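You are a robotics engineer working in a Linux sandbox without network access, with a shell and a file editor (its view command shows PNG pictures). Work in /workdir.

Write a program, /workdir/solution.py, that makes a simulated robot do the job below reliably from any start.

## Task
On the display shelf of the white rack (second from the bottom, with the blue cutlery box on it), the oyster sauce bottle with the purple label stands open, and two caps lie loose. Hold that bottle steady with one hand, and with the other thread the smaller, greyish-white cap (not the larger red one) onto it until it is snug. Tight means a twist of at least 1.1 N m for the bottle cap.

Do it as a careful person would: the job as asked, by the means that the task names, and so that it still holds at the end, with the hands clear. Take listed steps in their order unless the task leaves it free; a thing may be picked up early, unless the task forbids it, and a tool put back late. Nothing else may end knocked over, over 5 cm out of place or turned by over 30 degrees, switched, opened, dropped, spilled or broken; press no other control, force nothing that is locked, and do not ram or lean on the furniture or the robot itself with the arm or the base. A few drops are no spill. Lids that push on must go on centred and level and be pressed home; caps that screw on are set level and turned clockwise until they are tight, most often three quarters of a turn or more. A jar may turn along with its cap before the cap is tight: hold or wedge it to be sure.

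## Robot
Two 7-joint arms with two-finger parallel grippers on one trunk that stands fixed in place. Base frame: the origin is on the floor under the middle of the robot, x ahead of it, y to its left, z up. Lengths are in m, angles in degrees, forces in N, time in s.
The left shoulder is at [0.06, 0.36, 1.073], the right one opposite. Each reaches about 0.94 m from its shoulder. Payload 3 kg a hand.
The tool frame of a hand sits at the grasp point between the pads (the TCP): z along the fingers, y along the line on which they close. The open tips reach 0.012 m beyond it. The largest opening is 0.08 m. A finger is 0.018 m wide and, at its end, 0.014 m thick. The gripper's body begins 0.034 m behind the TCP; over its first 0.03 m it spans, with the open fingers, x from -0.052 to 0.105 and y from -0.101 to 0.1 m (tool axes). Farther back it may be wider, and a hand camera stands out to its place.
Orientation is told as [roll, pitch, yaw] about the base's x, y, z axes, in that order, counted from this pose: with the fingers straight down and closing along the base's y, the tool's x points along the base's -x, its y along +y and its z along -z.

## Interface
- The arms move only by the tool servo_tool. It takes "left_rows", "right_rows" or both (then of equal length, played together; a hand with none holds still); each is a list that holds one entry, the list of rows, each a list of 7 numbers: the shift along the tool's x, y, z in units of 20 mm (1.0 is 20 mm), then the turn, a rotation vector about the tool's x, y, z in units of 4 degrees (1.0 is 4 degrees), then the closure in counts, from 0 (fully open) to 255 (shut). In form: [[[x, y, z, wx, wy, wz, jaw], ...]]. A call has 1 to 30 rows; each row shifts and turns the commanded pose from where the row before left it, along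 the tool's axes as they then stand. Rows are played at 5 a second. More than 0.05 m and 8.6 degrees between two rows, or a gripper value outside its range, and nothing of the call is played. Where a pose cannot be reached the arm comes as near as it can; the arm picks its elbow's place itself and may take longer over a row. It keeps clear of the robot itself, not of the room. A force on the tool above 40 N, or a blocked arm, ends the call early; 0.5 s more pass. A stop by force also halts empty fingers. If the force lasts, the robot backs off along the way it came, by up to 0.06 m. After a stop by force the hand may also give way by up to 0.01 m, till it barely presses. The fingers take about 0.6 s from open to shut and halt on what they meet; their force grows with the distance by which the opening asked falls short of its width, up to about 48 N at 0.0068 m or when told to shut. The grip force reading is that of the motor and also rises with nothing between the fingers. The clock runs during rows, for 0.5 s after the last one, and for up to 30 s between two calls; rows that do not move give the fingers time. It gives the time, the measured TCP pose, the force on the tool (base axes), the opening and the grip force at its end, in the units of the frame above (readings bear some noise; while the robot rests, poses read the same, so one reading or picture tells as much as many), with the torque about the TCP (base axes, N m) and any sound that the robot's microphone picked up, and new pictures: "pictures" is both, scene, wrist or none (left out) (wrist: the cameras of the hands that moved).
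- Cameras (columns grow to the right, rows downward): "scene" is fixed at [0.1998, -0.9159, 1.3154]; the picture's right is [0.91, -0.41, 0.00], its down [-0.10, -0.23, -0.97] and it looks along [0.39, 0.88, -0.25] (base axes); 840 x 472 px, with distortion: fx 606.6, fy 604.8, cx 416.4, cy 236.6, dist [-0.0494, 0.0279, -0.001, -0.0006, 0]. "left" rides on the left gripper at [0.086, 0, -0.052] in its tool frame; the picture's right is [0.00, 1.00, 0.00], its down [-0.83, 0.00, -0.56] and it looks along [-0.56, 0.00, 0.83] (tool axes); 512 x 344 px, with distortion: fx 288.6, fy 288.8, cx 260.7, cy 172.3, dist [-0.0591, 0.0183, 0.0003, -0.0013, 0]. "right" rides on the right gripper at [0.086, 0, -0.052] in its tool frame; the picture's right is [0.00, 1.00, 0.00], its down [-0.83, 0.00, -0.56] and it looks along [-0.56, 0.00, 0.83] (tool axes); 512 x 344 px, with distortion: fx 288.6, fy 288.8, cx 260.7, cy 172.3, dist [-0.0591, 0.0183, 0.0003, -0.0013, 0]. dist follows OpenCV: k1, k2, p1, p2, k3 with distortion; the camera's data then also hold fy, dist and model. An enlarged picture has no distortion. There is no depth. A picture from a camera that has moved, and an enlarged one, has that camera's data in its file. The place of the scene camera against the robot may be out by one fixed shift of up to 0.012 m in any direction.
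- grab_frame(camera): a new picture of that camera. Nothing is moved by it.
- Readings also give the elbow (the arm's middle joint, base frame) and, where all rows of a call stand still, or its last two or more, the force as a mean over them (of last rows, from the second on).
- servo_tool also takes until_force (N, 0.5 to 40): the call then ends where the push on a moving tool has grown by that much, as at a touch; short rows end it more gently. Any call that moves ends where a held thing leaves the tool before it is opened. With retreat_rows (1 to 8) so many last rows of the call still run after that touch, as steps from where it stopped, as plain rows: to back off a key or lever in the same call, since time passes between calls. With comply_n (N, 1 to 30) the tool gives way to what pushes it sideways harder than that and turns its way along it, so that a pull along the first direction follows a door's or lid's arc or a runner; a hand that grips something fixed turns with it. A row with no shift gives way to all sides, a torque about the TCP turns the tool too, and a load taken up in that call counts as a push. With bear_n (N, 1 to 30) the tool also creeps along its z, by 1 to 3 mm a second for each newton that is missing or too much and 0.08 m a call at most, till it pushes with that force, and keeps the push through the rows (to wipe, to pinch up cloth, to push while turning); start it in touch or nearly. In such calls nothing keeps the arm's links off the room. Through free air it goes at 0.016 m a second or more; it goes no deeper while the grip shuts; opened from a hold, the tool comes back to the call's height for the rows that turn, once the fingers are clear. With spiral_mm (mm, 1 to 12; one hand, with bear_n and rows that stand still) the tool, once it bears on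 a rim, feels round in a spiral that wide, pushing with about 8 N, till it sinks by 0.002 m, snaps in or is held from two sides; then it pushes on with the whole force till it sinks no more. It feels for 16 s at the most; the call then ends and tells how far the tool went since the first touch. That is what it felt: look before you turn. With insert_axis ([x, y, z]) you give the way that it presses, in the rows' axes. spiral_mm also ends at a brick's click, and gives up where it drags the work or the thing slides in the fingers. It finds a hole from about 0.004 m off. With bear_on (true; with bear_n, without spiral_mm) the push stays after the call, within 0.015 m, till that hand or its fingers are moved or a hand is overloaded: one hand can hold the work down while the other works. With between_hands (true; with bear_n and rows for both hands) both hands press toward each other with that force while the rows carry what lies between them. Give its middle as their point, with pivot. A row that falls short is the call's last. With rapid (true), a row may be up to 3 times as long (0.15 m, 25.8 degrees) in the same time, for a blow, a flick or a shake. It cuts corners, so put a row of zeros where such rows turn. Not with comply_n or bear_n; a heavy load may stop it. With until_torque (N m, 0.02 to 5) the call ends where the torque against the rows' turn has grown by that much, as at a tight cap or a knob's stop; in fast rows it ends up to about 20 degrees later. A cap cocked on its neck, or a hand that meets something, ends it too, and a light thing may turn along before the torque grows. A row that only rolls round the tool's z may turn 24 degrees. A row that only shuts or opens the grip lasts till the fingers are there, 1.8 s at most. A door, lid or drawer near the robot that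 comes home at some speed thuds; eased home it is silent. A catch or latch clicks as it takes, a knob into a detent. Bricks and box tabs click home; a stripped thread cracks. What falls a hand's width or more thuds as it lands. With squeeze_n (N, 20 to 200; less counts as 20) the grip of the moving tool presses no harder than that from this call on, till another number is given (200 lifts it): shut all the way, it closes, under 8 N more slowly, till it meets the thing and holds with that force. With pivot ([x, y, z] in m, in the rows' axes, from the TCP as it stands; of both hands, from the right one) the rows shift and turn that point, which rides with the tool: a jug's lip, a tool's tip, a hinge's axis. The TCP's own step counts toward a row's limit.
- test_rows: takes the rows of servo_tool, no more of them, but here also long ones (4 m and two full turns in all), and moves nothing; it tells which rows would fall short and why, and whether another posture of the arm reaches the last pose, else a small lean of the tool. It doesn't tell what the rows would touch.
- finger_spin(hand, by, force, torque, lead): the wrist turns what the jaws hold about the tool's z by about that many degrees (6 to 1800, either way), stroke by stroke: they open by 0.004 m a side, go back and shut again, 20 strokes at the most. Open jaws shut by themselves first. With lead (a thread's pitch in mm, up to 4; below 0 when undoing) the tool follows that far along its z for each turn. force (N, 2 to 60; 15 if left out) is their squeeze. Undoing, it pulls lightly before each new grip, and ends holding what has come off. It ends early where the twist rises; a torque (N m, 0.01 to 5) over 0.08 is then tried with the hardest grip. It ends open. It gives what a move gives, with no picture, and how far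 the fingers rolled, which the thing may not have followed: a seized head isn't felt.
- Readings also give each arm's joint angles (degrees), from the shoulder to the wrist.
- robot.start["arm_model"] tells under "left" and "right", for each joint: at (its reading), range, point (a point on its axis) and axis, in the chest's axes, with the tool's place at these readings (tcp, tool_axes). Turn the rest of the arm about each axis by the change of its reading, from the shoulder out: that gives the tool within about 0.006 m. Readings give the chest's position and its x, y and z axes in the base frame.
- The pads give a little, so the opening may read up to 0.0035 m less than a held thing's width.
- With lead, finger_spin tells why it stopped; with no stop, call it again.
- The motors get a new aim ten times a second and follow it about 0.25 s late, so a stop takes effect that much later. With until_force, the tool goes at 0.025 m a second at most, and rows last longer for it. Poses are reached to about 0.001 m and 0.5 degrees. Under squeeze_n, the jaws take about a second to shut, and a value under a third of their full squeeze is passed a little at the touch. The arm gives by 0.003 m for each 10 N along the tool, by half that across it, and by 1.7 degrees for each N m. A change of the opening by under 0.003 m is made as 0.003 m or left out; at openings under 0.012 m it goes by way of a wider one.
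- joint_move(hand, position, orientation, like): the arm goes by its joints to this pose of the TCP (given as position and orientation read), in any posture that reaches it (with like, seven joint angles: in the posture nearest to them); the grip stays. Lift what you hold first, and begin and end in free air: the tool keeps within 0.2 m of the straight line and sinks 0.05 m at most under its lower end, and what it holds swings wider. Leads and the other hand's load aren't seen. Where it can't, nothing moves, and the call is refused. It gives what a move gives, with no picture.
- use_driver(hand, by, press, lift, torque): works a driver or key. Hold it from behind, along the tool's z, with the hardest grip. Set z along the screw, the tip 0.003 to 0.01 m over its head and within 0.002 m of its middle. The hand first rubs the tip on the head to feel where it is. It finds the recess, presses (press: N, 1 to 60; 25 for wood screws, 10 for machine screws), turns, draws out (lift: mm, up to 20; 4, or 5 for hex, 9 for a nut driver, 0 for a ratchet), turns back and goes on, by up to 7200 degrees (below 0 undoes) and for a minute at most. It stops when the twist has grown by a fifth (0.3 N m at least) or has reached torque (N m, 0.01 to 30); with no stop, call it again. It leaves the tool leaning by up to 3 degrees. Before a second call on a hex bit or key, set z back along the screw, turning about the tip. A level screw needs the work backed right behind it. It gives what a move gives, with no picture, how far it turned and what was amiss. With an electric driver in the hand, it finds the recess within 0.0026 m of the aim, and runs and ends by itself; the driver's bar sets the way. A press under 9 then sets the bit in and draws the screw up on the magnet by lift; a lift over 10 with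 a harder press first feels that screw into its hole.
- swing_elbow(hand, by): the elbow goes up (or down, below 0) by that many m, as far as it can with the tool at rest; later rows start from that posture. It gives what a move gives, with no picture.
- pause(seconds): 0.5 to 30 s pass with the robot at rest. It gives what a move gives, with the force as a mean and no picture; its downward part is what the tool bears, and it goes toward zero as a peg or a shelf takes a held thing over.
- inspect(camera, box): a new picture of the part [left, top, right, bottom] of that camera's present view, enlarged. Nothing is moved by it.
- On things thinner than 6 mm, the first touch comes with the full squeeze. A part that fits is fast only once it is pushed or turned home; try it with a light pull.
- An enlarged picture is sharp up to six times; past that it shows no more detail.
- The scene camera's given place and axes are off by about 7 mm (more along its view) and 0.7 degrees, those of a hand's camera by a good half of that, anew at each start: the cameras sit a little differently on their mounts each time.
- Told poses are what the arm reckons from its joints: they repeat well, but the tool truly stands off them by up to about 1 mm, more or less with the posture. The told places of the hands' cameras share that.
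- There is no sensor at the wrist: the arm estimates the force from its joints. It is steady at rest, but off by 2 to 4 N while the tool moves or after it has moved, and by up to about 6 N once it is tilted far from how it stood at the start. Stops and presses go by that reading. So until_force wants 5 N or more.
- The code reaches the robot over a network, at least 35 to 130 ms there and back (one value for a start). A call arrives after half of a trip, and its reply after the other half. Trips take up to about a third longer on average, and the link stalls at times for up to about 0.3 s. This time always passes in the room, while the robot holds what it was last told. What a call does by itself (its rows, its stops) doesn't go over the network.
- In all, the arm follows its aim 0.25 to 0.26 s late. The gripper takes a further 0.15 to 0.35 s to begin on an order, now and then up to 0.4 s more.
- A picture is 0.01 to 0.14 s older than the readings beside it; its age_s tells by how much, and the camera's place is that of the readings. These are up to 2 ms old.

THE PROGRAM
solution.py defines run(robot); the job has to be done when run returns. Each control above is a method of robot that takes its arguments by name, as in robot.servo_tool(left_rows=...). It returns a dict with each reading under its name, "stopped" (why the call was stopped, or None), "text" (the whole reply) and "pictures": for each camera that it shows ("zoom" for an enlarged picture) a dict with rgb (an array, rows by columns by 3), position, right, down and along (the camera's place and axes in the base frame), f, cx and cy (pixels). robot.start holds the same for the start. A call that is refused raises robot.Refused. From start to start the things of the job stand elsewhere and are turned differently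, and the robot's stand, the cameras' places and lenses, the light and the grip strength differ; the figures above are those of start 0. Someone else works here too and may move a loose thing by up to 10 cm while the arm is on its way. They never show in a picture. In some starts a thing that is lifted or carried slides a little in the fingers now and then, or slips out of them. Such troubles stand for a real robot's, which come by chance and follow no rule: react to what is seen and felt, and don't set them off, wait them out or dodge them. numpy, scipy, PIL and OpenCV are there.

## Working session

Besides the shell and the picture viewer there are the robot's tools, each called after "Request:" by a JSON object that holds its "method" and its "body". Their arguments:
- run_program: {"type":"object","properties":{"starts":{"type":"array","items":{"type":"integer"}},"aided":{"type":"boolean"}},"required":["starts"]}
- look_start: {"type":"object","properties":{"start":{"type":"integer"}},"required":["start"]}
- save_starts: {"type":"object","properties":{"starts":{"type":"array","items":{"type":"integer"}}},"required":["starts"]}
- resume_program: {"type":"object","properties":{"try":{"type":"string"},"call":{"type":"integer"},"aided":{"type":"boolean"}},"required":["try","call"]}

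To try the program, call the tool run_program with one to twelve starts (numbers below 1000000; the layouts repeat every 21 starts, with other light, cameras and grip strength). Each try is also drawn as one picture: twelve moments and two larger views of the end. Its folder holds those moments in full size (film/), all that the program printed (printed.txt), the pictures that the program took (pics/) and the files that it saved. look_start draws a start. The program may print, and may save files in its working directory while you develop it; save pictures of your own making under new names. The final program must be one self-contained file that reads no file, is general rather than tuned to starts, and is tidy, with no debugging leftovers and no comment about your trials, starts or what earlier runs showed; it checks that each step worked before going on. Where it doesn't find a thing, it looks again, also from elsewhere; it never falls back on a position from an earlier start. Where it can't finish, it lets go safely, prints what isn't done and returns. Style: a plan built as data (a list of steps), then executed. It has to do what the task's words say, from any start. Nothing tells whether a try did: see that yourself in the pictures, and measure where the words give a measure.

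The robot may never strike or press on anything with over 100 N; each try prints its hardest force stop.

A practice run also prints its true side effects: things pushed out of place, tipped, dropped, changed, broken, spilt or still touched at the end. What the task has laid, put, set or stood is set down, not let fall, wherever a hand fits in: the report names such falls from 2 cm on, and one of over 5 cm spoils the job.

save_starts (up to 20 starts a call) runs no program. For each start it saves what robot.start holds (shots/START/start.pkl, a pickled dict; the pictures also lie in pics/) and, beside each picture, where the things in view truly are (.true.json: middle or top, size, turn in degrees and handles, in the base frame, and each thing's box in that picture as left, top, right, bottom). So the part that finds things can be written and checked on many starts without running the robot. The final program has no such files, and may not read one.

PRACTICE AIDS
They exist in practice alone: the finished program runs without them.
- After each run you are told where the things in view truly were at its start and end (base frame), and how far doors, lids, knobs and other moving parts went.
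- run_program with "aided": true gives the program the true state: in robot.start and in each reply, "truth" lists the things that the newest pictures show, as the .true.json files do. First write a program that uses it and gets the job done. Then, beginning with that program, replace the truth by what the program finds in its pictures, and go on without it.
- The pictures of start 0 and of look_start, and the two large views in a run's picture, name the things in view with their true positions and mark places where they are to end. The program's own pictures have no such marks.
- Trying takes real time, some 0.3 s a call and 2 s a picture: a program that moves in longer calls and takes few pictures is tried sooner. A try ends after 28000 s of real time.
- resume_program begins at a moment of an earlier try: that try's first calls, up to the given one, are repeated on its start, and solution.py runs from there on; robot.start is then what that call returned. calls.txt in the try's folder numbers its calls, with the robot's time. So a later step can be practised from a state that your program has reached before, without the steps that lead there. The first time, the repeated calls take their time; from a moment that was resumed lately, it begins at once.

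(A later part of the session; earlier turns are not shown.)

```bash
cd /workdir && cat src/b_plan.py
```

```text
# ---------------------------------------------------------------- the room
BOTTLE_BALLS = np.array([(.027, .03), (.06, .029), (.09, .028), (.12, .024), (.145, .021), (.168, .02)])
AMPLE = 0.04             # clearance that counts as ample
LEAST = 0.2              # lowest score of a way that may be taken


def corner_distance(a, b):
    """Signed distance from the region where both a and b are below zero."""
    return np.hypot(np.maximum(a, 0), np.maximum(b, 0)) + np.minimum(np.maximum(a, b), 0)


def bottle_balls(foot):
    return np.asarray(foot)[..., None, :] + BOTTLE_BALLS[:, :1] * UP, BOTTLE_BALLS[:, 1]


def joined(*groups):
    return np.concatenate([g[0] for g in groups]), np.concatenate([g[1] for g in groups])


def apart(centres, radii, group):
    """Clearance between balls (any leading axes) and one group of balls."""
    others, sizes = group
    square = (centres ** 2).sum(-1)[..., None] + (others ** 2).sum(-1) - 2 * centres @ others.T
    return ((np.sqrt(np.maximum(square, 0)) - sizes).min(-1) - radii).min(-1)


class Rack:
    """The rack's frame: u runs into the shelf, v to the left from the inside of the left post."""

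    CELL = 0.01
    GRID_LOW = np.array([-0.1, -BAY_WIDTH, SHELF_Z])
    GRID_SHAPE = (60, 112, 39)

    def __init__(self, yaw, front, left):
        self.yaw = yaw
        self.axes = turn(2, yaw)
        self.origin = self.axes @ [front, left, 0]
        self.clutter = np.ones(self.GRID_SHAPE)     # distance from the other things on the shelf
        self.passage = np.ones(self.GRID_SHAPE[:2])   # room round a bottle that is carried low

    def local(self, points):
        return (points - self.origin) @ self.axes

    def world(self, points):
        return np.asarray(points, float) @ self.axes.T + self.origin

    def cells(self):
        return self.GRID_LOW + (np.stack(np.indices(self.GRID_SHAPE), -1) + 0.5) * self.CELL

    def fill(self, taken, cap):
        spots = self.cells()[:, :, 0]
        from_cap = np.linalg.norm((spots - self.local(cap))[..., :2], axis=-1) - CAP_RADIUS
        taken = taken & (from_cap > 0.014)[..., None]
        self.clutter = (ndimage.distance_transform_edt(~taken) - 0.5) * self.CELL
        self.passage = np.minimum.reduce([self.clutter.min(-1), from_cap, -spots[..., 1]]) - BOTTLE_RADIUS

    def sample(self, field, points):
        index = (self.local(points) - self.GRID_LOW) / self.CELL - 0.5
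        return ndimage.map_coordinates(field, np.moveaxis(index, -1, 0)[:field.ndim], order=1, mode="nearest")

    def from_clutter(self, points):
        return self.sample(self.clutter, points)

    def way_out(self):
        """For each place on the shelf, how far the bottle has to go to leave it."""
        cost = self.CELL * np.where(self.passage > 0.018, 1, np.where(self.passage > 0.008, 2, 12))
        goal = self.cells()[:, :, 0, 0] < OVER_EDGE - 0.03
        left = np.where(goal, 0, 9.0)
        for _ in range(sum(left.shape)):
            straight = ndimage.minimum_filter(left, footprint=[[0, 1, 0], [1, 0, 1], [0, 1, 0]]) + cost
            left = np.minimum.reduce([left, straight, ndimage.minimum_filter(left, 3) + 1.41 * cost])
        return left

    def from_frame(self, points):
        """Distance from the rack, taken as a wall with one open bay, and from the robot's stand."""
        u, v, z = np.moveaxis(self.local(points), -1, 0)
        inside = np.minimum.reduce([z - SHELF_Z, CEILING_Z - z, -v, v + BAY_WIDTH])
        x, y = points[..., 0], points[..., 1]
        return np.minimum.reduce([corner_distance(-u, inside), BAY_DEPTH - u,
                                  corner_distance(x - 0.21, z - 0.74), corner_distance(x + 0.04, np.abs(y) - 0.13)])


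# ---------------------------------------------------------------- choosing the ways
STAND_OFF = 0.10         # a hand starts its straight run at the bottle from this far
OVER_EDGE = -0.04
LIFT = 0.015             # the bottle is carried just over the shelf
HOVER = 0.062            # height of the TCP over the mouth while the hand looks at it
CAP_GRIP_Z = SHELF_Z + 0.0145
POSTURE_DOUBT = 5.0      # degrees by which the arm's own choice of posture may differ from the plan
SPARE = np.array([18, 45, 18, 18, 18, 25, 18])   # how far a winding route keeps from each joint's stops


def neck_pose(foot, yaw, dip):
    axes = aimed(yaw, dip)
    return foot + NECK_GRIP * UP - PAD_AHEAD * axes[..., 2], axes


def cap_pose(cap, axes):
    return cap * [1, 1, 0] + CAP_GRIP_Z * UP - PAD_AHEAD * axes[..., 2] * [1, 1, 0], axes


def backed(pose, by):
    """The pose drawn back level, against the way that its fingers point."""
    place, axes = pose
    return place - by * unit(axes[..., 2] * [1, 1, 0]), axes


def raised(pose, by):
    return pose[0] + np.asarray(by)[..., None] * UP, pose[1]


def best_few(scores, count, kinds=None, each=2):
    """The numbers of the best usable entries, only a few of each kind."""
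    chosen, used = [], {}
    for i in np.argsort(-scores):
        if scores[i] < LEAST or len(chosen) == count:
            break
        kind = i if kinds is None else kinds[i]
        if used.get(kind, 0) < each:
            used[kind] = used.get(kind, 0) + 1
            chosen.append(i)
    return np.array(chosen, int)


def grid(*values):
    return [g.ravel() for g in np.meshgrid(*values, indexing="ij")]


class Planner:
    """Finds postures and ways that keep clear of the rack, the things on it and the other arm."""

    def __init__(self, arms, rack):
        self.arms, self.rack = arms, rack
        self.rng = np.random.default_rng(0)

    def body(self, hand, q):
        return self.arms[hand].balls(q), BALL_RADIUS

    def score(self, hand, q, avoid=None):
        """Scores of postures: 1 and more is ample room all round, 0 is touching or at a stop."""
        arm = self.arms[hand]
        centres = arm.balls(q)
        room = np.minimum(self.rack.from_frame(centres) + FRAME_SLACK, self.rack.from_clutter(centres) + HAND_SLACK)
        room = (room - BALL_RADIUS)[..., 4:].min(-1)
        if avoid is not None:
            room = np.minimum(room, apart(centres, BALL_RADIUS, avoid))
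        trunk = arm.shoulder + np.array([0, -0.12, -0.24])[:, None] * UP, np.array([0.11, 0.07, 0.09])
        room = np.minimum(room, apart(centres[..., 15:, :], BALL_RADIUS[15:], trunk))
        return np.minimum(room / AMPLE, arm.ease(q))

    def play(self, hand, q, rows, avoid=None):
        """Follows small steps from postures q; gives the postures on the way and the way's score."""
        trail, sure = self.arms[hand].follow(q, rows)
        scores = np.minimum(self.score(hand, trail[..., 1:, :], avoid), 1.5)
        haste = np.abs(np.diff(trail, axis=-2)).max((-1, -2))
        worst = np.minimum.reduce([scores.min(-1), (24 - haste) / 12, sure])
        return trail, np.minimum(worst, 1) + 0.1 * scores.mean(-1)

    def run(self, hand, q, poses, avoid=None):
        return self.play(hand, q, sweep(poses), avoid)

    def rehearse(self, hand, postures, ways, avoid=None):
        """The scores of ways with any numbers of poses, each begun a little off its posture to either side.

        With the upper arm upright, the first and third joints stand in for each other and may be far off.
        """
        rows = [sweep(poses) for poses in ways]
        rows = zip(*[steps + steps[-1:] * (max(map(len, rows)) - len(steps)) for steps in rows])
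        rows = [[np.array(part) for part in zip(*row)] for row in rows]
        postures = np.array(postures)
        off = np.interp(np.abs(postures[:, 1:2]), (2, 6), (40, POSTURE_DOUBT)) * self.arms[hand].self_motion(postures)
        return self.play(hand, np.array([postures - off, postures + off]), rows, avoid)[1].min(0)

    def reversible(self, hand, ways, avoid=None):
        """Those of the ways that the arm can also go backward, with the worse of the two scores."""
        if ways:
            back = self.rehearse(hand, [w.trail[-1] for w in ways], [w.poses[::-1] for w in ways], avoid)
            for way, score in zip(ways, back):
                way.score = min(way.score, score)
        return sorted((way for way in ways if way.score > LEAST), key=lambda way: -way.score)

    def elbow_swing(self, hand, q, poses, avoid):
        """How far to raise the elbow before the tool goes on from the first of the poses, and that way's score."""
        arm = self.arms[hand]
        swings, motion = np.array([0, -6, 6, -12, 12, -20, 20]), arm.self_motion(q)
        rise = np.diff(arm.links([q, q + motion])[0][:, 2, 2])[0]
        swings = swings[(swings == 0) | (np.abs(swings * rise) > 0.005)]
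        scores = self.run(hand, q + swings[:, None] * motion, poses[:1] + poses, avoid)[1]
        best = (np.minimum(scores, 0.4) - 0.005 * np.abs(swings)).argmax()
        return swings[best] * rise, scores[best]

    def options(self, hand, pose, count, avoid=None, spacing=10.0, each=2):
        """The best postures for a row of poses, and the number of the pose of each."""
        q, which = self.arms[hand].postures(*pose, spacing)
        front = np.abs(q[:, 0]) < 115
        q, which = q[front], which[front]
        if len(q):
            keep = best_few(np.minimum(self.score(hand, q, avoid), 1.2) - 0.0005 * np.abs(q[:, 2]), count, which, each)
            q, which = q[keep], which[keep]
        return q, which

    def station(self, hand, q, spot, dip, avoid):
        """A short route from posture q to a good one for looking into the bay from about this spot, or None."""
        back, aside, lean = grid([0, 0.04, 0.08], [0, -0.04, 0.04, -0.08, 0.08, -0.14, 0.14], [0, -6, 6])
        places = spot + np.column_stack([-back, aside, 0 * back]) @ self.rack.axes.T
        axes = aimed(self.rack.yaw - 25 * (places @ self.rack.axes[:, 1]), dip + lean) @ turn(2, 180)
        options, which = self.arms[hand].postures(places, axes)
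        if not len(options):
            return None
        scores = self.score(hand, options, avoid)
        cost = (2 * back + 2 * np.abs(aside) + 0.01 * np.abs(lean))[which] + 0.0015 * np.abs(options - q).sum(-1)
        cost += 0.002 * np.abs(options[:, 2]) + 0.03 * np.maximum(-self.arms[hand].leeway(options), 0)
        merit = np.where(scores > 0.6, 3 + np.minimum(scores, 1) - cost, 0)
        routes = (self.route(hand, q, options[i], avoid, winding=False) for i in best_few(merit, 8, which))
        return next((route for route in routes if route), None)

    def extend(self, hand, ways, feet, yaws, count, to_go=0.0):
        """Adds one leg to each way of carrying the bottle and keeps the best."""
        starts = np.array([w.poses[-1][0] for w in ways]), np.array([w.poses[-1][1] for w in ways])
        ends = neck_pose(feet, yaws, np.array([w.dip for w in ways]))
        trail, scores = self.run(hand, [w.trail[-1] for w in ways], [starts, ends])
        passed = np.array([w.foot for w in ways])[:, None]
        passed = passed + (feet[:, None] - passed) * np.linspace(0, 1, 16)[1:, None]
        gone = np.linalg.norm((passed - ways[0].home)[..., :2], axis=-1)
        cramped = max(0, 0.02 - self.rack.sample(self.rack.passage, ways[0].home[None])[0])
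        room = self.rack.sample(self.rack.passage, passed) + cramped * np.maximum(0, 1 - gone / 0.08)
        room = np.where(self.rack.local(passed)[..., 0] < OVER_EDGE, 1, room)
        scores = np.minimum.reduce([scores, room.min(-1) / 0.025, [w.score for w in ways]])
        rank = 2 + np.minimum(scores, 0.9) + 0.15 * np.minimum(self.score(hand, trail[:, -1]), 1.5) - 1.5 * to_go
        keep = best_few(np.where(scores > LEAST, rank, 0), count, [w.kind for w in ways])
        return self.reversible(hand, [SimpleNamespace(**{
            **vars(ways[i]), "score": scores[i], "foot": feet[i], "yaw": yaws[i],
            "poses": ways[i].poses + [(ends[0][i], ends[1][i])],
            "trail": np.concatenate([ways[i].trail, trail[i, 1:]])}) for i in keep])

    def exits(self, hand, foot):
        """Ways to take the standing bottle by its neck and bring it upright over the shelf's edge."""
        arm, rack, rng = self.arms[hand], self.rack, self.rng
        yaw, dip = grid(bearing(foot - arm.shoulder) + np.arange(-36, 61, 6) * arm.mirror, [0, 10, 20, 30, 40])
        pose = neck_pose(foot, yaw, dip)
        q, which = self.options(hand, pose, 260, spacing=6.0)
        ways = [SimpleNamespace(score=1.2, home=foot, foot=foot, yaw=yaw[n], dip=dip[n], kind=i,
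                                poses=[(pose[0][n], pose[1][n])], trail=q[i][None]) for i, n in enumerate(which)]
        for back in (0, 0.045):
            if ways:
                yaws = np.array([w.yaw for w in ways])
                ways = self.extend(hand, ways, foot + LIFT * UP - back * heading_of(yaws), yaws, 200)
        to_go = rack.way_out()
        out = []
        for _ in range(10):
            out += [w for w in ways if rack.local(w.foot)[0] < OVER_EDGE]
            ways = [w for w in ways if rack.local(w.foot)[0] >= OVER_EDGE]
            if not ways:
                break
            ways = ways * (600 // len(ways))
            now = np.array([w.foot for w in ways])
            legs = heading_of(rng.uniform(0, 360, (len(now), 6))) * rng.uniform(0.05, 0.17, (len(now), 6, 1))
            tries = now[:, None] + legs
            left = rack.sample(to_go, tries)
            feet = tries[np.arange(len(now)), left.argmin(-1)]
            swing = np.linalg.norm(feet - now, axis=-1) * rng.uniform(-40, 300, len(now))
            ways = self.extend(hand, ways, feet, np.array([w.yaw for w in ways]) + arm.mirror * swing, 80,
                               left.min(-1))
        return sorted(out, key=lambda w: -min(w.score, 0.9) + 0.03 * len(w.poses))[:80]

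    def carries(self, hand, exits, bench):
        """These ways, carried on till the bottle's foot is at the point bench, with the ways to and from them."""
        arm = self.arms[hand]
        n, swing = grid(np.arange(len(exits)), np.arange(-50, 71, 20))
        yaws = bearing(bench - arm.shoulder) + arm.mirror * swing
        ways = self.extend(hand, [exits[i] for i in n], np.tile(bench, (len(n), 1)), yaws, 40)
        if not ways:
            return []
        end = np.array([w.poses[-1][0] for w in ways]), np.array([w.poses[-1][1] for w in ways])
        trail, scores = self.run(hand, [w.trail[-1] for w in ways], [end, backed(end, STAND_OFF)])
        for way, away, score in zip(ways, trail, scores):
            way.away, way.score = away, min(way.score, score)
        ways = sorted(ways, key=lambda w: -w.score)[:10]
        for way in ways:
            way.entry = self.retreat(hand, way.trail[0], way.poses[0], way.poses[3:])
        trips = [w.entry.poses[::-1] + w.poses + [backed(w.poses[-1], STAND_OFF)] for w in ways]
        scores = self.rehearse(hand, [w.entry.trail[-1] for w in ways] + [w.away[-1] for w in ways],
                               trips + [trip[::-1] for trip in trips])
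        for way, score in zip(ways, scores.reshape(2, -1).min(0)):
            way.score = min(way.score, way.entry.score, score)
        return ways

    def retreat(self, hand, q, grip, known):
        """The best way for the open hand from the standing bottle's neck to outside the rack.

        It goes straight back, or joins a known way out.
        """
        clear = backed(grip, STAND_OFF)
        first, near = self.run(hand, q, [grip, clear])
        depth = (self.rack.local(clear[0])[0] + 0.08) / np.cos(np.radians(bearing(grip[1][:, 2]) - self.rack.yaw))
        known = [pose for pose in known if (pose[0] - clear[0]) @ grip[1][:, 2] < 0.03]
        ways = []
        for poses in [[backed(clear, np.clip(depth, 0.04, 0.6))]] + [known[k:] for k in range(len(known))]:
            trail, score = self.run(hand, first[-1], [clear] + poses, bottle_balls(grip[0] * [1, 1, 0] + SHELF_Z * UP))
            ways.append(SimpleNamespace(score=min(score, near, 0.9), poses=[clear] + poses, trail=trail))
        return max(ways, key=lambda way: way.score - 0.03 * len(way.poses))

    def holds(self, hand, bench):
        """Ways for a level hand between the bottle's body at the bench and a place to wait, best first."""
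        arm = self.arms[hand]
        yaw = bearing(bench - arm.shoulder) + arm.mirror * np.arange(10, 91, 10)
        axes = aimed(yaw, 0 * yaw) @ turn(2, 180)
        place = bench + BODY_GRIP * UP - PAD_AHEAD * axes[..., 2]
        q, which = self.options(hand, (place, axes), 18)
        if not len(q):
            return []
        poses = [(place[which], axes[which]), backed((place[which], axes[which]), STAND_OFF)]
        trail, scores = self.run(hand, q, poses)
        ways = [SimpleNamespace(score=scores[i], poses=[(p[i], r[i]) for p, r in poses], trail=trail[i])
                for i in best_few(scores, 10, which)]
        return self.reversible(hand, ways)[:6]

    def screwing(self, hand, bench, avoid):
        """Postures for an upright hand over the mouth, with room to turn all round; best first."""
        yaw = np.arange(0, 360, 30.0)
        place = np.tile(bench + (BOTTLE_HEIGHT + HOVER) * UP, (len(yaw), 1))
        axes = aimed(yaw, 90 + 0 * yaw)
        q, which = self.options(hand, (place, axes), 24, avoid)
        if not len(q):
            return []
        trail, scores = self.run(hand, q, [(place[which], axes[which]), (place[which] - HOVER * UP, axes[which])], avoid)
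        spun = np.repeat(trail[:, -1:], 12, 1)
        spun[..., 6] = np.linspace(-180, 90, 12)
        scores = np.minimum(scores, self.score(hand, spun, avoid).min(-1))
        merit = np.minimum(scores, 1) * (1 - 0.002 * np.abs(q[:, 2]) - 0.001 * np.abs(q[:, 6] + 45))
        return [SimpleNamespace(score=scores[i], q=q[i]) for i in best_few(merit, 4)]

    def cap_ways(self, hand, cap, dips, avoid=None, quarters=(0,)):
        """Ways from the cap to outside the rack, best first; the hand may turn by quarters over the cap."""
        arm = self.arms[hand]
        toward = bearing(cap - arm.shoulder)
        yaw, dip = grid(toward + (np.arange(0, 360, 24) if min(dips) == 90 else np.arange(-40, 41, 10)), dips)
        place, axes = cap_pose(cap, aimed(yaw, dip))
        q, which = self.options(hand, (place, axes), 60, avoid, each=4)
        if not len(q):
            return []
        n, out_yaw, quarter = grid(np.arange(len(q)), [0, -20, 20, -40, 40], quarters)
        grip = place[which[n]], axes[which[n]]
        over = raised(grip, 0.035)
        way = heading_of(out_yaw + self.rack.yaw)
        outside = over[0] - way * ((self.rack.local(cap)[0] + 0.13) / (way @ self.rack.axes[:, 0]))[:, None], over[1]
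        poses = [grip, over, outside, raised(outside, 0.08)]
        trail, scores = self.run(hand, q[n], poses, avoid)
        if any(quarters):
            scores = np.minimum(scores, self.run(hand, q[n], [grip, (grip[0], grip[1] @ turn(2, quarter))], avoid)[1])
        scores = scores - 0.004 * (90 - dip[which[n]]) - 0.001 * np.abs(out_yaw)
        ways = [SimpleNamespace(score=scores[i], poses=[(p[i], r[i]) for p, r in poses], trail=trail[i], quarter=quarter[i])
                for i in best_few(scores, 12, n)]
        return self.reversible(hand, ways, avoid)[:4]

    def any_cap_ways(self, hand, cap, avoid=None):
        """Ways that centre the cap between the fingers; failing those, ways that can bring it nearer."""
        centring = self.cap_ways(hand, cap, [90], avoid, (-90, 90))
        if centring and centring[0].score > 0.4:
            return centring
        plain = self.cap_ways(hand, cap, [90], avoid) + self.cap_ways(hand, cap, [80, 70, 62], avoid)
        return sorted(plain, key=lambda way: -way.score)

    def cap_move(self, hand, q, grip, avoid):
        """The best place near the shelf's edge to which the held cap can go, to be centred there."""
        here = self.rack.local(grip[0])
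        best, best_score = None, LEAST
        for u, v in zip(*grid([0.035, 0.07], here[1] + np.arange(-0.12, 0.13, 0.04))):
            spot = self.rack.world([u, v, SHELF_Z])
            there = cap_pose(spot, grip[1])
            room = self.rack.from_clutter(np.linspace(grip[0], there[0], 12)).min() - CAP_RADIUS
            score = min(room / 0.03, self.run(hand, q, [grip, raised(grip, 0.02), raised(there, 0.02), there], avoid)[1])
            if score > best_score:
                score = min(score, max([way.score for way in self.cap_ways(hand, spot, [90], avoid, (-90, 90))], default=0))
            if score > best_score:
                best, best_score = spot, score
        return best

    def benches(self, holder):
        """Places in the air before the rack where the bottle's foot might be held."""
        x, y, z = grid(np.arange(0.30, 0.66, 0.05), np.arange(-0.3, 0.31, 0.1), [0.84, 0.92])
        points = np.stack([x, y, z], -1)
        u = self.rack.local(points)[:, 0]
        reach = [np.linalg.norm((points - self.arms[h].shoulder)[:, :2], axis=-1) for h in (holder, OTHER[holder])]
        cost = np.abs(u + 0.2) + np.abs(reach[0] - 0.55) + np.abs(reach[1] - 0.6) + 0.3 * (z - SHELF_Z)
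        return [points[i] for i in np.argsort(cost) if u[i] < -0.125]

    def teamwork(self, foot, cap, best=None):
        """Chooses the worker, the bench and the ways there, unless the best choice so far is as good."""
        workers = []
        for hand in self.arms:
            caps = self.any_cap_ways(hand, cap)
            exits = self.exits(hand, foot) if caps else []
            if exits:
                ease = min(max(w.score for w in exits), caps[0].score, 1.0)
                workers.append((ease + 0.2 * (caps[0].quarter != 0), hand, exits, ease))
        for _, hand, exits, ease in sorted(workers, key=lambda w: -w[0]):
            for tried, bench in enumerate(self.benches(OTHER[hand])[:30]):
                if best and best.score > min(0.75 - 0.015 * tried, 0.85 * ease):
                    break
                team = self.team_at(hand, exits, cap, bench, best.score if best else LEAST)
                best = team or best
        return best

    def team_at(self, worker, exits, cap, bench, to_beat):
        holder = OTHER[worker]
        holds = [h for h in self.holds(holder, bench) if h.score > to_beat]
        carries = [c for c in self.carries(worker, exits, bench) if c.score > to_beat] if holds else []
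        pairs = []
        for carry in carries:
            feet = np.array([place for place, _ in sweep(carry.poses)]) - NECK_GRIP * UP
            moving = self.body(worker, np.concatenate([carry.trail, carry.entry.trail]))
            for hold in holds:
                waiting, holding = self.body(holder, hold.trail[-1]), self.body(holder, hold.trail[0])
                room = min(apart(*moving, waiting).min(), apart(*bottle_balls(feet), waiting).min(),
                           apart(*self.body(holder, hold.trail), self.body(worker, carry.trail[-1])).min(),
                           apart(*self.body(worker, carry.away), holding).min())
                pairs.append((min(hold.score, carry.score, room / AMPLE), hold, carry))
        tried, best = [], None
        for score, hold, carry in sorted(pairs, key=lambda p: -p[0]):
            if score <= to_beat or len(tried) == 3 or any(hold is h for h in tried):
                continue
            tried.append(hold)
            holding = self.body(holder, hold.trail[0])
            screws = [screw for screw in self.screwing(worker, bench, holding) if screw.score > to_beat]
            caps = self.any_cap_ways(worker, cap, joined(holding, bottle_balls(bench))) if screws else []
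            if caps and caps[0].score > to_beat:
                to_beat = min(score, screws[0].score, caps[0].score)
                best = SimpleNamespace(score=to_beat, worker=worker, holder=holder, bench=bench, hold=hold, carry=carry)
        return best

    def route(self, hand, start, goal, avoid, winding=True):
        """Postures from start to goal with straight, clear legs in joint space between them, or None."""
        arm = self.arms[hand]
        ends = np.array([start, goal])

        def rated(q):
            return np.minimum(self.score(hand, q, avoid), 0.75 + arm.leeway(q) / 12)

        def clear(a, b):
            q = np.linspace(a, b, int(np.abs(b - a).max() / 4) + 2)
            need = np.minimum((at_ends + np.abs(q[:, None] - ends).max(-1) / 80).min(-1), 0.75)
            return (rated(q) >= need).all()

        at_ends = rated(ends) - 0.1
        if self.score(hand, goal, avoid) < 0.1:
            return None
        if clear(start, goal):
            return [start, goal]
        vias = start + (goal - start) * self.rng.random((900, 7)) + self.rng.normal(0, np.linspace(5, 40, 900), (7, 900)).T
        vias = vias[rated(vias) > 0.9]
        lengths = np.linalg.norm(arm.balls(vias)[:, None] - arm.balls(ends), axis=-1).mean(-1).sum(-1)
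        for via in vias[np.argsort(lengths + 0.01 * np.maximum(np.abs(vias[:, 1]) - 45, 0))[:250]]:
            if clear(start, via) and clear(via, goal):
                return [start, via, goal]
        path = self.winding_route(arm, start, goal, clear) if winding else None
        return path and self.drawn_taut(path, clear)

    def winding_route(self, arm, start, goal, clear):
        """Grows trees of clear legs from both ends till they meet."""
        trees = [[[start]], [[goal]]]
        for attempt in range(4000):
            mine, theirs = trees[attempt % 2], trees[1 - attempt % 2]
            spare = np.maximum(SPARE - attempt / 40, 18)
            aim = start + (goal - start) * self.rng.random(7) + self.rng.normal(0, 15 + attempt / 30, 7)
            aim = np.clip(aim, arm.low + spare, arm.high - spare)
            near = min(mine, key=lambda branch: np.abs(branch[-1] - aim).sum())
            new = near[-1] + (aim - near[-1]) * 40 / max(40, np.abs(aim - near[-1]).max())
            if clear(near[-1], new):
                mine.append(near + [new])
                meet = min(theirs, key=lambda branch: np.abs(branch[-1] - new).sum())
                if clear(new, meet[-1]):
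                    return (mine[-1] + meet[::-1])[::-1 if attempt % 2 else 1]
        return None

    def drawn_taut(self, path, clear):
        """The path with its corners cut and its needless postures left out."""
        for _ in range(300):
            cut = np.sort(self.rng.uniform(0, len(path) - 1, 2))
            first, last = cut.astype(int)
            ends = [path[k] + share * (path[k + 1] - path[k]) for k, share in zip((first, last), cut % 1)]
            if first < last and clear(*ends):
                path = path[:first + 1] + ends + path[last + 1:]
        short = path[:1]
        while len(path) > 1:
            path = path[next(k for k in range(len(path) - 1, 0, -1) if k == 1 or clear(path[0], path[k])):]
            short.append(path[0])
        return short
```

```bash
cd /workdir && cat src/c_see.py; cat dev/trace.py; ls dev; ls runs
```

```text
# ---------------------------------------------------------------- seeing
PAD_CORNER = np.array([0.0115, 0.048, -0.007])   # where an open finger's dark pad meets its white body
PAD_LENGTH = 0.014
TAG_HEIGHTS = (0.77, 1.217)    # heights at which the beams carry green price tags
POST_WIDTH = 0.04
CONE_HEIGHTS, CONE_RADII = (0.089, 0.155), (0.0273, 0.0165)   # the bottle's purple collar
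MOUTH_RADIUS = 0.0157
CAP_TOP = 0.184                # height of the capped bottle
TALLEST = 0.27                 # nothing on the shelf is taken to be taller
CAP_TINT = 0.056               # how much more lilac the cap is than the shelf


def blurred(image, sigma):
    return cv2.GaussianBlur(image, (0, 0), sigma)


def mean_seen(values, axis=-1, least=0.5):
    """The mean of the values that are not NaN; NaN where fewer than that share is left."""
    seen = np.isfinite(values)
    count = seen.sum(axis)
    total = np.where(seen, values, 0).sum(axis)
    return np.where(count >= max(1, least * values.shape[axis]), total / np.maximum(count, 1), np.nan)


def climb(score, guess, reach, rounds, count=9):
    """Searches ever finer grids round guess for the best score; gives that place and its score."""
    best, reach = np.array(guess, float), np.array(reach, float)
    for _ in range(rounds):
        tries = best + np.stack(grid(*[np.linspace(-r, r, count) for r in reach]), -1)
        scores = np.nan_to_num(score(tries), nan=-1e9)
        best, reach, count = tries[scores.argmax()], reach * 2.6 / (count - 1), 7
    return best, scores.max()


class View:
    """One picture, its camera and the colour measures taken from it."""

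    def __init__(self, picture, shift=(0, 0, 0), fingers=True):
        self.axes = np.stack([picture[k] for k in ("right", "down", "along")], -1)
        self.place = np.array(picture["position"]) + self.axes @ shift
        self.focus = np.array([picture["f"], picture.get("fy", picture["f"])])
        self.centre = np.array([picture["cx"], picture["cy"]])
        self.dist = np.array(picture.get("dist", np.zeros(5)), float)
        red, green, blue = np.moveaxis(blurred(picture["rgb"].astype(np.float32), 0.8), -1, 0)
        self.all_pixels = np.stack(np.indices(red.shape)[::-1], -1)
        across, down = np.moveaxis((self.all_pixels - self.centre) / self.focus, -1, 0)
        self.hidden = fingers & (down > 0.24) & (np.abs(across) > 0.3) & (np.abs(across) < 0.45 + 1.1 * down)
        light = (red + green + blue) / 3 + 12
        self.light = np.log(light)
        self.redder, self.bluer = (red - green) / light, (blue - green) / light
        self.lilac = 0.9 * self.bluer + 0.35 * self.redder
        self.purple = np.clip(np.minimum(self.redder, self.bluer) - 0.03, 0, 0.17) / 0.17
        self.glassy = 1.4 - 1.4 * blue / (ndimage.maximum_filter(blue, 21) + 6)   # brown glass passes no blue
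        self.tagged = ((green > 0.9 * red) & (green > 1.1 * blue) & (green > 45)
                       & (green - np.minimum(red, blue) > 0.33 * light))

    def pixels(self, points):
        x, y, z = np.moveaxis((points - self.place) @ self.axes, -1, 0)
        z = np.where(z > np.maximum(0.02, 0.6 * np.hypot(x, y)), z, np.nan)
        x, y = x / z, y / z
        k1, k2, p1, p2, _ = self.dist
        r2 = x * x + y * y
        bulge = 1 + k1 * r2 + k2 * r2 * r2
        return self.centre + self.focus * np.stack([x * bulge + 2 * p1 * x * y + p2 * (r2 + 2 * x * x),
                                                    y * bulge + 2 * p2 * x * y + p1 * (r2 + 2 * y * y)], -1)

    def rays(self, pixels):
        flat = (np.asarray(pixels, float) - self.centre) / self.focus
        flat = cv2.undistortPoints(flat.reshape(-1, 1, 2), np.eye(3), self.dist)[:, 0]
        return np.column_stack([flat, np.ones(len(flat))]) @ self.axes.T

    def at(self, image, pixels):
        column, row = np.moveaxis(np.nan_to_num(pixels, nan=-9), -1, 0)
        return ndimage.map_coordinates(image, [row, column], order=1, cval=np.nan)

    def hide(self, centres, radii):
        """Marks what lies behind these balls as unseen."""
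        offsets = centres - self.place
        touching = np.sqrt(np.maximum((offsets ** 2).sum(-1) - (radii + 0.015) ** 2, 0))
        self.hidden |= (unit(self.rays(self.all_pixels)) @ offsets.T > touching).any(-1).reshape(self.hidden.shape)

    def sample(self, image, points):
        """The image's values at these points of the room; NaN outside it and where the robot hides them."""
        return self.at(np.where(self.hidden, np.nan, image), self.pixels(points))


def mount_shift(picture, pose):
    """How far a hand's camera sits off its told place, in its own axes, judged by the open fingers."""
    view = View(picture)
    edges = ([(t * UP, Y) for t in np.linspace(0.002, PAD_LENGTH - 0.002, 12)]
             + [(-t * X, Y) for t in np.linspace(0.002, 0.012, 10)]
             + [(PAD_LENGTH * UP + t * Y, -np.sign(t) * UP) for t in (-0.003, -0.002, -0.001, 0.001, 0.0015, 0.002)])
    points, lighter = np.array([np.array([PAD_CORNER + p, way]) * [1, side, 1]
                                for p, way in edges for side in (1, -1)]).swapaxes(0, 1) @ pose[1].T

    def contrast(tries, width):
        moved = pose[0] + points - (tries @ view.axes.T)[:, None]
        light, dark = [view.at(view.light, view.pixels(moved + w * lighter)) for w in (width, -width)]
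        return np.nan_to_num(np.minimum(light - dark, 1.0), nan=0.4).mean(-1)

    shift, _ = climb(lambda tries: contrast(tries, 0.0015), [0, 0, 0], [0.01, 0.01, 0.017], 2, 21)
    shift, score = climb(lambda tries: contrast(tries, 0.0004), shift, [0.0015, 0.004, 0.004], 4, 13)
    return shift if score > 0.3 else np.zeros(3)


def find_yaw(views):
    """The way that the rack's depth runs, from the long level edges of its shelves."""
    x, y = np.meshgrid(np.arange(0.1, 1.3, 0.003), np.arange(-1.0, 1.0, 0.003), indexing="ij")
    yaws = np.arange(-75, 75, 0.25)
    lined = np.zeros(len(yaws))
    for view in views:
        slope = np.stack(np.gradient(view.sample(view.light, np.stack([x, y, SHELF_Z + 0 * x], -1))), -1)
        steep = np.nan_to_num(np.linalg.norm(slope, axis=-1)) > 0.03
        places, ways = np.column_stack([x[steep], y[steep]]), unit(slope[steep])
        for i, normal in enumerate(heading_of(yaws)[:, :2]):
            lined[i] += (np.bincount((places @ normal / 0.003 + 600).astype(int), (ways @ normal) ** 5) ** 2).sum()
    return yaws[ndimage.gaussian_filter1d(lined, 1.5).argmax()]


def find_front(views, yaw):
    """The distance of the rack's front, from the green and yellow price tags on its beams."""
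    fronts = np.arange(0.25, 1.2, 0.002)[:, None]
    votes = np.zeros(len(fronts))
    for view in views:
        patches, _ = ndimage.label(ndimage.maximum_filter(view.tagged, 7))
        cut = np.concatenate([patches[0], patches[-1], patches[:, 0], patches[:, -1]])
        pixels = np.argwhere(view.tagged & ~np.isin(patches, cut))[:, ::-1]
        if len(pixels) > 20:
            rays = view.rays(pixels[::len(pixels) // 400 + 1])
            gap, ahead = fronts - heading_of(yaw) @ view.place, rays @ heading_of(yaw)
            length = np.hypot(ahead, rays[:, 2])
            for z in TAG_HEIGHTS:
                miss = (gap * rays[:, 2] - (z - view.place[2]) * ahead) / length
                near = np.exp(-(miss / (0.008 + 0.016 * ahead / length)) ** 2)
                votes += np.where((gap > 0.05) & (ahead > 0), near, 0).mean(-1)
    return fronts[votes.argmax(), 0] if votes.max() > 0.6 else None


def find_left_post(views, yaw, front):
    """How far to the left the bay ends, from the slots in the two front posts."""
    z, v = np.meshgrid(np.arange(0.6, 1.3, 0.0025), np.arange(-1.4, 1.4, 0.0025), indexing="ij")
    spots = np.stack([front + 0 * v, v, z], -1) @ turn(2, yaw).T
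    slotted = 0
    for view in views:
        face = view.sample(view.light, spots)
        plain = np.nan_to_num(face).astype(np.float32)
        slots = np.minimum(*[cv2.morphologyEx(plain, cv2.MORPH_BLACKHAT, np.ones(size)) for size in ((17, 1), (1, 5))])
        slots = np.where(np.isfinite(face), np.minimum(slots, 0.15), np.nan)
        slots = mean_seen(slots.reshape(-1, 20, slots.shape[1]), 1, 0.9)
        seen = np.isfinite(slots)
        slots = np.where(seen, ndimage.uniform_filter1d(np.nan_to_num(slots), 12), 9)
        lower = np.take_along_axis(np.sort(slots, 0), seen.sum(0)[None] // 3, 0)[0]
        slotted = slotted + np.where(seen.sum(0) >= 4, lower, 0)
    both = slotted + np.interp(v[0] - BAY_WIDTH - POST_WIDTH, v[0], slotted)
    middle = v[0] - (BAY_WIDTH + POST_WIDTH) / 2
    both = np.where(np.abs(middle) < 0.6, both, 0)
    return v[0, both.argmax()] - POST_WIDTH / 2 if both.max() > 0.025 else None


def flanks(heights, radii):
    """Points on a round thing's sides with their outward normals, in the axes sideways, toward the eye, up."""
    return [(side * r * X + z * UP, side * X) for z, r in zip(heights, radii) for side in (1, -1)]


def near_arc(height, radius, outward):
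    return [(radius * way + height * UP, 1.3 * outward) for way in heading_of(np.linspace(45, 135, 9))]


def far_arc(height, radius):
    return [(radius * way + height * UP, way + 0.5 * abs(way[1]) * UP) for way in heading_of(np.linspace(180, 360, 16))]


COLLAR_SIDES = np.array(flanks(*[np.interp(np.linspace(0.06, 0.94, 9), (0, 1), ends)
                                 for ends in (CONE_HEIGHTS, CONE_RADII)]))
COLLAR_HEMS = np.array(near_arc(CONE_HEIGHTS[0], CONE_RADII[0], -UP) + near_arc(CONE_HEIGHTS[1], CONE_RADII[1], UP))
RIM = np.array(far_arc(BOTTLE_HEIGHT, MOUTH_RADIUS) + flanks([0.176, 0.179], [MOUTH_RADIUS] * 2))
CAP_EDGE = np.array(far_arc(CAP_TOP, CAP_RADIUS - 0.001) + flanks([0.174, 0.18], [CAP_RADIUS] * 2)
                    + near_arc(CAP_TOP - CAP_HEIGHT, CAP_RADIUS, -UP))


def outlines(view, mouths, ups, capped):
    """For bottles with these mouths and axes: each image that shows an edge, its points, normals and weight."""
    sideways = unit(np.cross(view.place - mouths, ups))
    axes = np.stack([sideways, np.cross(ups, sideways), ups + 0 * sideways], -2)
    feet = (mouths - BOTTLE_HEIGHT * ups)[..., None, :]
    parts = [(view.purple, COLLAR_SIDES, 0.3), (view.purple, COLLAR_HEMS, 1),
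             (-view.glassy, CAP_EDGE, 1) if capped else (view.glassy, RIM, 1)]
    return [(image, feet + edge[:, 0] @ axes, edge[:, 1] @ axes, weight) for image, edge, weight in parts]


def bottle_match(views, mouths, ups, capped):
    """How well bottles with these mouths and axes fit the pictures; 1 is a clear outline all round."""
    matches = []
    for view in views:
        reach = 0.002 + 0.008 * np.linalg.norm(view.place - mouths, axis=-1)[:, None, None]
        steps = [view.sample(image, points - reach * normals) - view.sample(image, points + reach * normals)
                 for image, points, normals, _ in outlines(view, mouths, ups, capped)]
        matches.append(mean_seen(np.clip(np.concatenate(steps, -1), -0.3, 1), least=0.4))
    return np.nan_to_num(mean_seen(np.array(matches), 0, 0.3))


def fit_bottle(views, mouth, up, doubts, capped):
    """The bottle's mouth and axis from the exact edges of its outline, given them within a few mm.

    The doubts tell how far off may be: its place, its height, its tilt and the pictures' columns.
    """
    doubts = np.repeat(doubts, [2, 1, 2, 1])
    change = np.zeros(6)

    def placed(view, change):
        return outlines(view, mouth + change[:3], unit(up + [*change[3:5], 0]), capped)

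    for reach in (0.006, 0.004, 0.003):
        edges = []
        for view in views:
            steps = np.linspace(-1, 1, 31) * (reach + 0.006 * np.linalg.norm(view.place - mouth))
            for image, points, normals, trust in placed(view, change):
                profile = view.sample(image, points[:, None] + steps[:, None] * normals[:, None])
                fall = np.maximum(-np.gradient(np.nan_to_num(profile), axis=-1), 0) ** 2 + 1e-12
                edge = points + (fall @ steps / fall.sum(-1))[:, None] * normals
                pixels = view.pixels(edge)
                across = unit(view.pixels(edge + 0.001 * normals) - pixels)
                weight = np.clip(profile[:, :5].mean(-1) - profile[:, -5:].mean(-1), 0, 1) * np.isfinite(profile).all(-1)
                edges.append((pixels, across * trust * weight[:, None]))

        def misses(change):
            seen = [view.pixels(points) + [change[5], 0] for view in views for _, points, _, _ in placed(view, change)]
            off = [((now - pixels) * across).sum(-1) for now, (pixels, across) in zip(seen, edges)]
            return np.nan_to_num(np.concatenate(off + [change / doubts]))

        change = optimize.least_squares(misses, change, x_scale=doubts, loss="soft_l1", f_scale=1.5, max_nfev=12).x
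    return mouth + change[:3], unit(up + [*change[3:5], 0])


def best_bottle(views, mouths, ups, capped, least):
    """Which of these mouths and axes the bottle has; None if none matches that well."""
    collar = [view.sample(view.purple, mouths - 0.042 * ups + 0.018 * unit((view.place - mouths) * [1, 1, 0]))
              for view in views]
    likely = np.nan_to_num(mean_seen(np.array(collar), 0, 0.3)) > least / 2
    mouths, ups = mouths[likely], ups[likely]
    matches = bottle_match(views, mouths, ups, capped) if likely.any() else np.zeros(1)
    return (mouths[matches.argmax()], ups[matches.argmax()]) if matches.max() > least else None


def find_bottle(views, rack, capped=False):
    """The foot of the bottle that stands on the shelf, or None."""
    u, v = grid(np.arange(0, BAY_DEPTH, 0.003), np.arange(-BAY_WIDTH, 0, 0.003))
    mouths = rack.world(np.column_stack([u, v, SHELF_Z + BOTTLE_HEIGHT + 0 * u]))
    rough = best_bottle(views, mouths, np.tile(UP, (len(u), 1)), capped, 0.3)
    return rough and fit_bottle(views, *rough, (0.02, 0.0002, 0.0002, 0.01), capped)[0] * [1, 1, 0] + SHELF_Z * UP


def find_held_bottle(views, grip, mouth, capped):
    """The mouth and axis of the bottle that is held at the point grip with its mouth about there, or None."""
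    span = np.arange(-0.036, 0.037, 0.003)
    mouths = mouth + np.column_stack(grid(span, span, span[:-6]))
    rough = best_bottle(views, mouths, unit(mouths - grip), capped, 0.2)
    return rough and fit_bottle(views, *rough, (0.02, 0.01, 0.1, 5.0), capped)


def plain_pixels(view, rack):
    """The pixels that are neither much darker than the shelf nor strongly coloured."""
    u, v = grid(np.arange(0.01, BAY_DEPTH, 0.02), np.arange(-BAY_WIDTH, 0, 0.02))
    shelf = view.pixels(rack.world(np.column_stack([u, v, SHELF_Z + 0 * u])))
    light, redder, bluer = [blurred(image, 1.2) - np.nanmedian(view.at(image, shelf))
                            for image in (view.light, view.redder, view.bluer)]
    return (np.abs(redder) < 0.13) & (bluer > -0.12) & (bluer < 0.26) & (light > -0.75)


def above_row(image):
    """By how much each pixel exceeds what is usual to its left and right."""
    return image - ndimage.median_filter(image[:, ::4], (1, 25)).repeat(4, 1)[:, :image.shape[1]]


def solid(marks, gaps, halo):
    """Marked pixels with gaps that wide filled, and with thin lines and a halo left out."""
    marks = marks.astype(np.float32)
    for step, size in ((cv2.MORPH_CLOSE, gaps), (cv2.MORPH_OPEN, 7), (cv2.MORPH_ERODE, 2 * halo + 1)):
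        marks = cv2.morphologyEx(marks, step, np.ones((size, size)))
    return marks


def things_in(view, rack):
    """The pixels that surely show something other than bare shelf or wall, and those that may show a white thing."""
    light = blurred(view.light, 1.3)
    sharp = np.hypot(*np.gradient(light - blurred(view.light, 4.0)))
    things = (~plain_pixels(view, rack) | (sharp > max(0.016, 3.5 * np.median(sharp)))
              | (above_row(blurred(view.lilac, 1.6)) > 0.6 * CAP_TINT))
    return solid(things, 9, 1), solid(things | (above_row(light) > 0.09), 15, 2)


def find_clutter(views, rack, foot):
    """The cells of the bay that other things than the bottle may fill: columns over what surely stands there."""
    cells = rack.cells()
    points = rack.world(cells)
    seen, filled, other = np.zeros((3,) + rack.GRID_SHAPE)
    for view in views:
        eye = rack.local(view.place)
        entry = eye + (cells - eye) * (eye[0] / (eye[0] - cells[..., :1]))
        through_bay = (entry[..., 1] < -0.01) & (entry[..., 1] > 0.01 - BAY_WIDTH) & (entry[..., 2] < CEILING_Z - 0.01)
        sure, likely = things_in(view, rack)
        thing = np.concatenate([view.sample(sure, points[:, :, :4]), view.sample(likely, points[:, :, 4:])], -1)
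        thing[~through_bay] = np.nan
        rays = unit(points - view.place)
        for centre, radius in zip(*bottle_balls(foot)):
            thing[(np.linalg.norm(np.cross(centre - view.place, rays), axis=-1) < radius + 0.016) & (thing > 0)] = 2
        seen, filled, other = seen + (thing >= 0), filled + (thing > 0.7), other + (np.abs(thing - 1) < 0.3)
    depth, height = cells[..., 0], cells[..., 2] - SHELF_Z
    taken = (other > 0) & (seen - filled <= (seen >= 5) * (height < 0.12))
    taken &= (depth > 0.01) & (depth < BAY_DEPTH - 0.04) & (height < TALLEST)
    taken &= np.linalg.norm((points - foot)[..., :2], axis=-1) > 0.04
    standing = ndimage.binary_opening(taken[:, :, :4].any(-1), np.ones((2, 2)))
    for level in range(taken.shape[2]):
        taken[:, :, level] = taken[:, :, level:level + 4].any(-1)
    return np.logical_and.accumulate(taken, -1) & standing[..., None]


def find_cap(views, rack, near=None):
    """The place of the grey cap on the shelf, or None. It is a disc more lilac than the shelf all round it."""
    cell = 0.003 if near is None else 0.0015
    low, high = ([-0.02, -BAY_WIDTH], [BAY_DEPTH, 0]) if near is None else rack.local(near)[:2] + [[-0.16], [0.16]]
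    u, v = np.meshgrid(*map(np.arange, low, high, [cell] * 2), indexing="ij")
    local = np.stack([u, v, SHELF_Z + CAP_HEIGHT / 2 + 0 * u], -1)
    spots = rack.world(local)
    steps = np.arange(-round(0.04 / cell), round(0.04 / cell) + 1) * cell
    radius, angle = np.hypot(steps, steps[:, None]), np.arctan2(steps, steps[:, None])
    ring = (radius > CAP_RADIUS + 0.004) & (radius < CAP_RADIUS + 0.017)
    shapes = [radius < CAP_RADIUS] + [ring & (np.cos(angle - way) > 0.5) for way in np.arange(6) * np.pi / 3]
    votes = np.zeros(spots.shape[:2])
    for view in views:
        plain = ndimage.minimum_filter(plain_pixels(view, rack), 5).astype(np.float32)
        plain = np.nan_to_num(view.sample(plain, spots)) * (local[..., 0] > 0.01)
        tint = np.nan_to_num(view.sample(view.lilac, spots))
        share, total = [np.array([cv2.filter2D(image, -1, shape / shape.sum(), borderType=cv2.BORDER_CONSTANT)
                                  for shape in shapes]) for image in (plain, plain * tint)]
        tints = np.where(share > 0.5, total / np.maximum(share, 0.5), np.nan)
        rises = np.where(share[0] > 0.75, tints[0] - tints[1:], np.nan) / CAP_TINT
        match = mean_seen(np.minimum(rises, 2.4 - rises), 0) - (np.fmax.reduce(rises) - np.fmin.reduce(rises)) / 2
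        votes += np.nan_to_num(np.maximum(match, -0.2))
    votes = blurred(votes, 0.002 / cell)
    best = np.unravel_index(votes.argmax(), votes.shape)
    return spots[best] * [1, 1, 0] + SHELF_Z * UP if votes[best] > 0.3 + 0.1 * len(views) else None


# ======== dev only
import pickle, time, sys, faulthandler
faulthandler.dump_traceback_later(1800,exit=True,file=open('watchdog.txt','w'))
np.set_printoptions(suppress=True,linewidth=200,precision=4)
_CALLS=open('calls.pkl','wb'); _LOG=open('log.txt','w'); _J=[None]; _last=[None]
def _log(*a): print(*a,file=_LOG,flush=True)
def _truth(H,name):
    t=[t for t in H.now.get('truth',[]) if t['name']==name and t['centre'][2]<1.15]
    return t[0] if t else None
def _tr(H):
    b,c=_truth(H,'oyster sauce bottle'),_truth(H,'bottle cap')
    return 'b %s c %s'%(b and (b['centre'],b['yaw'],b['tilt']),c and (c['centre'],c['yaw'],c['tilt']))
_call=Hands.call; _n=[0]
def call(self,control,**a):
    before={h:(self.posture(h),self.pose(h)) for h in OTHER}
    r=_call(self,control,**a); _n[0]+=1; J=_J[0]
    pickle.dump((_n[0],control,a,before,{h:(self.posture(h),self.pose(h)) for h in OTHER},r['stopped']),_CALLS); _CALLS.flush()
    h=a.get('hand') or a.get('camera') or ('left' if 'left_rows' in a else 'right')
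    opts={k:v for k,v in a.items() if k not in('left_rows','right_rows','hand','camera','position','orientation','like')}
    extra=''
    if h in OTHER:
        if J and J.planner: extra=' sc %.2f'%J.planner.score(h,self.posture(h),J.planner.body(OTHER[h],self.posture(OTHER[h])))
        if 'like' in a:
            dev=np.abs(self.posture(h)-a['like']).max(); extra+=' qdev %.0f'%dev
            if dev>10: extra+=' like %s got %s'%(np.round(a['like']),self.posture(h).round())
        _log('%3d t%.0f %s %s%s'%(_n[0],self.now['clock'],control[:5],h[0],opts or ''),self.pose(h)[0],'gap %.4f/%.4f g%.0f'%(self.gap(h),self.gap(OTHER[h]),self.now[h+'_grip_force']),'F',np.array(self.now[h+'_contact_force']),'Tz %.2f/%.2f'%(self.torque(h)[2],self.torque(OTHER[h])[2]),'q7 %.0f'%self.posture(h)[6]+extra,_tr(self),(r['stopped'] or '')[:70],*[l[:120] for l in r['text'].split('\n') if 'reach' in l or 'sound' in l or 'heard' in l])
    return r
Hands.call=call
def _keep(name,x): pickle.dump(x,open(name+'.pkl','wb'))
def _wrap(name,action):
    def f(job):
        _J[0]=job; _log('==',name); t=time.process_time()
        try: action(job)
        except Trouble as e: _log('!! TROUBLE',e); raise
        finally:
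            if action is Job.survey and job.foot is not None: _log('   rack',job.rack.yaw,job.rack.origin@job.rack.axes,'foot',job.foot,'cap',job.cap)
            if action is Job.take_places and job.team: T=job.team; _keep('team%d'%job.surveys,T); _log('   team',T.worker,'%.2f'%T.score,T.bench,'carry %.2f dip %d legs %d entry %.2f hold %.2f'%(T.carry.score,T.carry.dip,len(T.carry.poses),T.carry.entry.score,T.hold.score))
            if action is Job.reach_bottle: _log('   foot',job.foot)
            _log('   cpu %.1f'%(time.process_time()-t))
    return f
WORK=[(n,_wrap(n,a),g) for n,a,g in WORK]; TIDYING=[(n,_wrap(n,a),g) for n,a,g in TIDYING]
def _spy(name,show):
    fn=globals()[name]
    def f(*a,**k):
        r=fn(*a,**k); _log('   '+name,None if r is None else show(r)); return r
    globals()[name]=f
_spy('find_bottle',lambda r:r); _spy('find_cap',lambda r:r); _spy('find_held_bottle',lambda r:(r[0],np.degrees(r[1][:2]).round(1)))
_fc=find_clutter
def find_clutter(views,rack,foot):
    r=_fc(views,rack,foot); J=_J[0]
    pickle.dump(dict(taken=np.packbits(r),yaw=rack.yaw,origin=rack.origin,foot=foot,cap=J.cap,shifts=J.shifts,truth=J.hands.now.get('truth'),q={h:J.hands.posture(h) for h in OTHER}),open('survey%d.pkl'%J.surveys,'wb')); return r
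_tw=Job.twist
def twist(self):
    r=_tw(self); _log('   twist %.2f'%r); return r
Job.twist=twist
_st=Job.steer
def steer(self,hand,poses):
    r=_st(self,hand,poses)
    if r<0.5: _log('   steer %s %.2f (%d poses)'%(hand,r,len(poses)))
    return r
Job.steer=steer
_td=Job.touch_down
def touch_down(self,offset):
    r=_td(self,offset); _log('   landing %.1f at'%(r*1000),np.array(offset)*1000); return r
Job.touch_down=touch_down
S_follow.py
cmpq.py
draw.py
exp1.py
exp10.py
exp11.py
exp12.py
exp2.py
exp3.py
exp4.py
exp5.py
exp6.py
exp7.py
exp8.py
exp9.py
exp_common.py
heights.py
held.py
held2.py
held3.py
held4.py
hops.py
kin.py
known.py
layouts.json
lg.sh
load.py
m.png
m.py
mk.sh
mkds.py
mont.py
mont2.py
moved.py
ns.py
ns2.py
ns3.py
ns4.py
ns5.py
ns6.py
ns7.py
ns8.py
ns9.py
ortho.png
ortho.py
ortho_p.py
ov.py
ovb.py
pp.sh
racks.py
rp.py
scene_0.png
scene_12.png
scene_16.png
scene_20.png
scene_4.png
scene_8.png
sing.py
slide.py
sph.py
sv.py
t1.py
t10.py
t11.py
t12.py
t13.py
t14.py
t15.py
t16.py
t17.py
t18.py
t19.py
t2.py
t20.py
t21.py
t22.py
t23.py
t24.py
t25.py
t26.py
t27.py
t28.py
t3.py
t30.py
t31.py
t32.py
t33.py
t34.py
t35.py
t4.py
t5.py
t6.py
t7.py
t8.py
t9.py
tclut.py
tdeep.py
tplan.py
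trace.py
troute.py
tsee.py
tw.py
tw2.py
wrist_0.png
wrist_14.png
wrist_7.png
003_start0
004_start0
005_start0
006_start5
007_start5
008_start5
009_start5
010_start5
011_start5
012_start5
013_start5
014_start21
014_start23
015_start22
015_start24
015_start25
015_start26
015_start27
015_start28
015_start29
015_start30
015_start31
015_start32
016_start33
016_start34
016_start35
016_start36
016_start37
016_start38
016_start39
016_start40
016_start41
017_start5
018_start5
019_start5
020_start42
020_start43
020_start44
020_start45
020_start46
020_start47
021_start46
022_start0
023_start0
024_start0
025_start48
025_start49
025_start50
025_start51
025_start52
025_start53
025_start54
025_start55
026_start50
027_start50
027_start51
027_start56
027_start57
027_start58
027_start59
027_start60
027_start61
027_start62
028_start20
029_start51
029_start56
029_start57
029_start59
029_start65
029_start81
030_start102
030_start71
030_start72
030_start77
030_start78
030_start82
031_start57
032_start119
032_start77
032_start98
033_start77
034_start126
034_start127
034_start129
034_start130
034_start131
034_start132
034_start133
034_start136
034_start137
034_start138
034_start139
034_start142
035_start133
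036_start133
037_start133
038_start133
```

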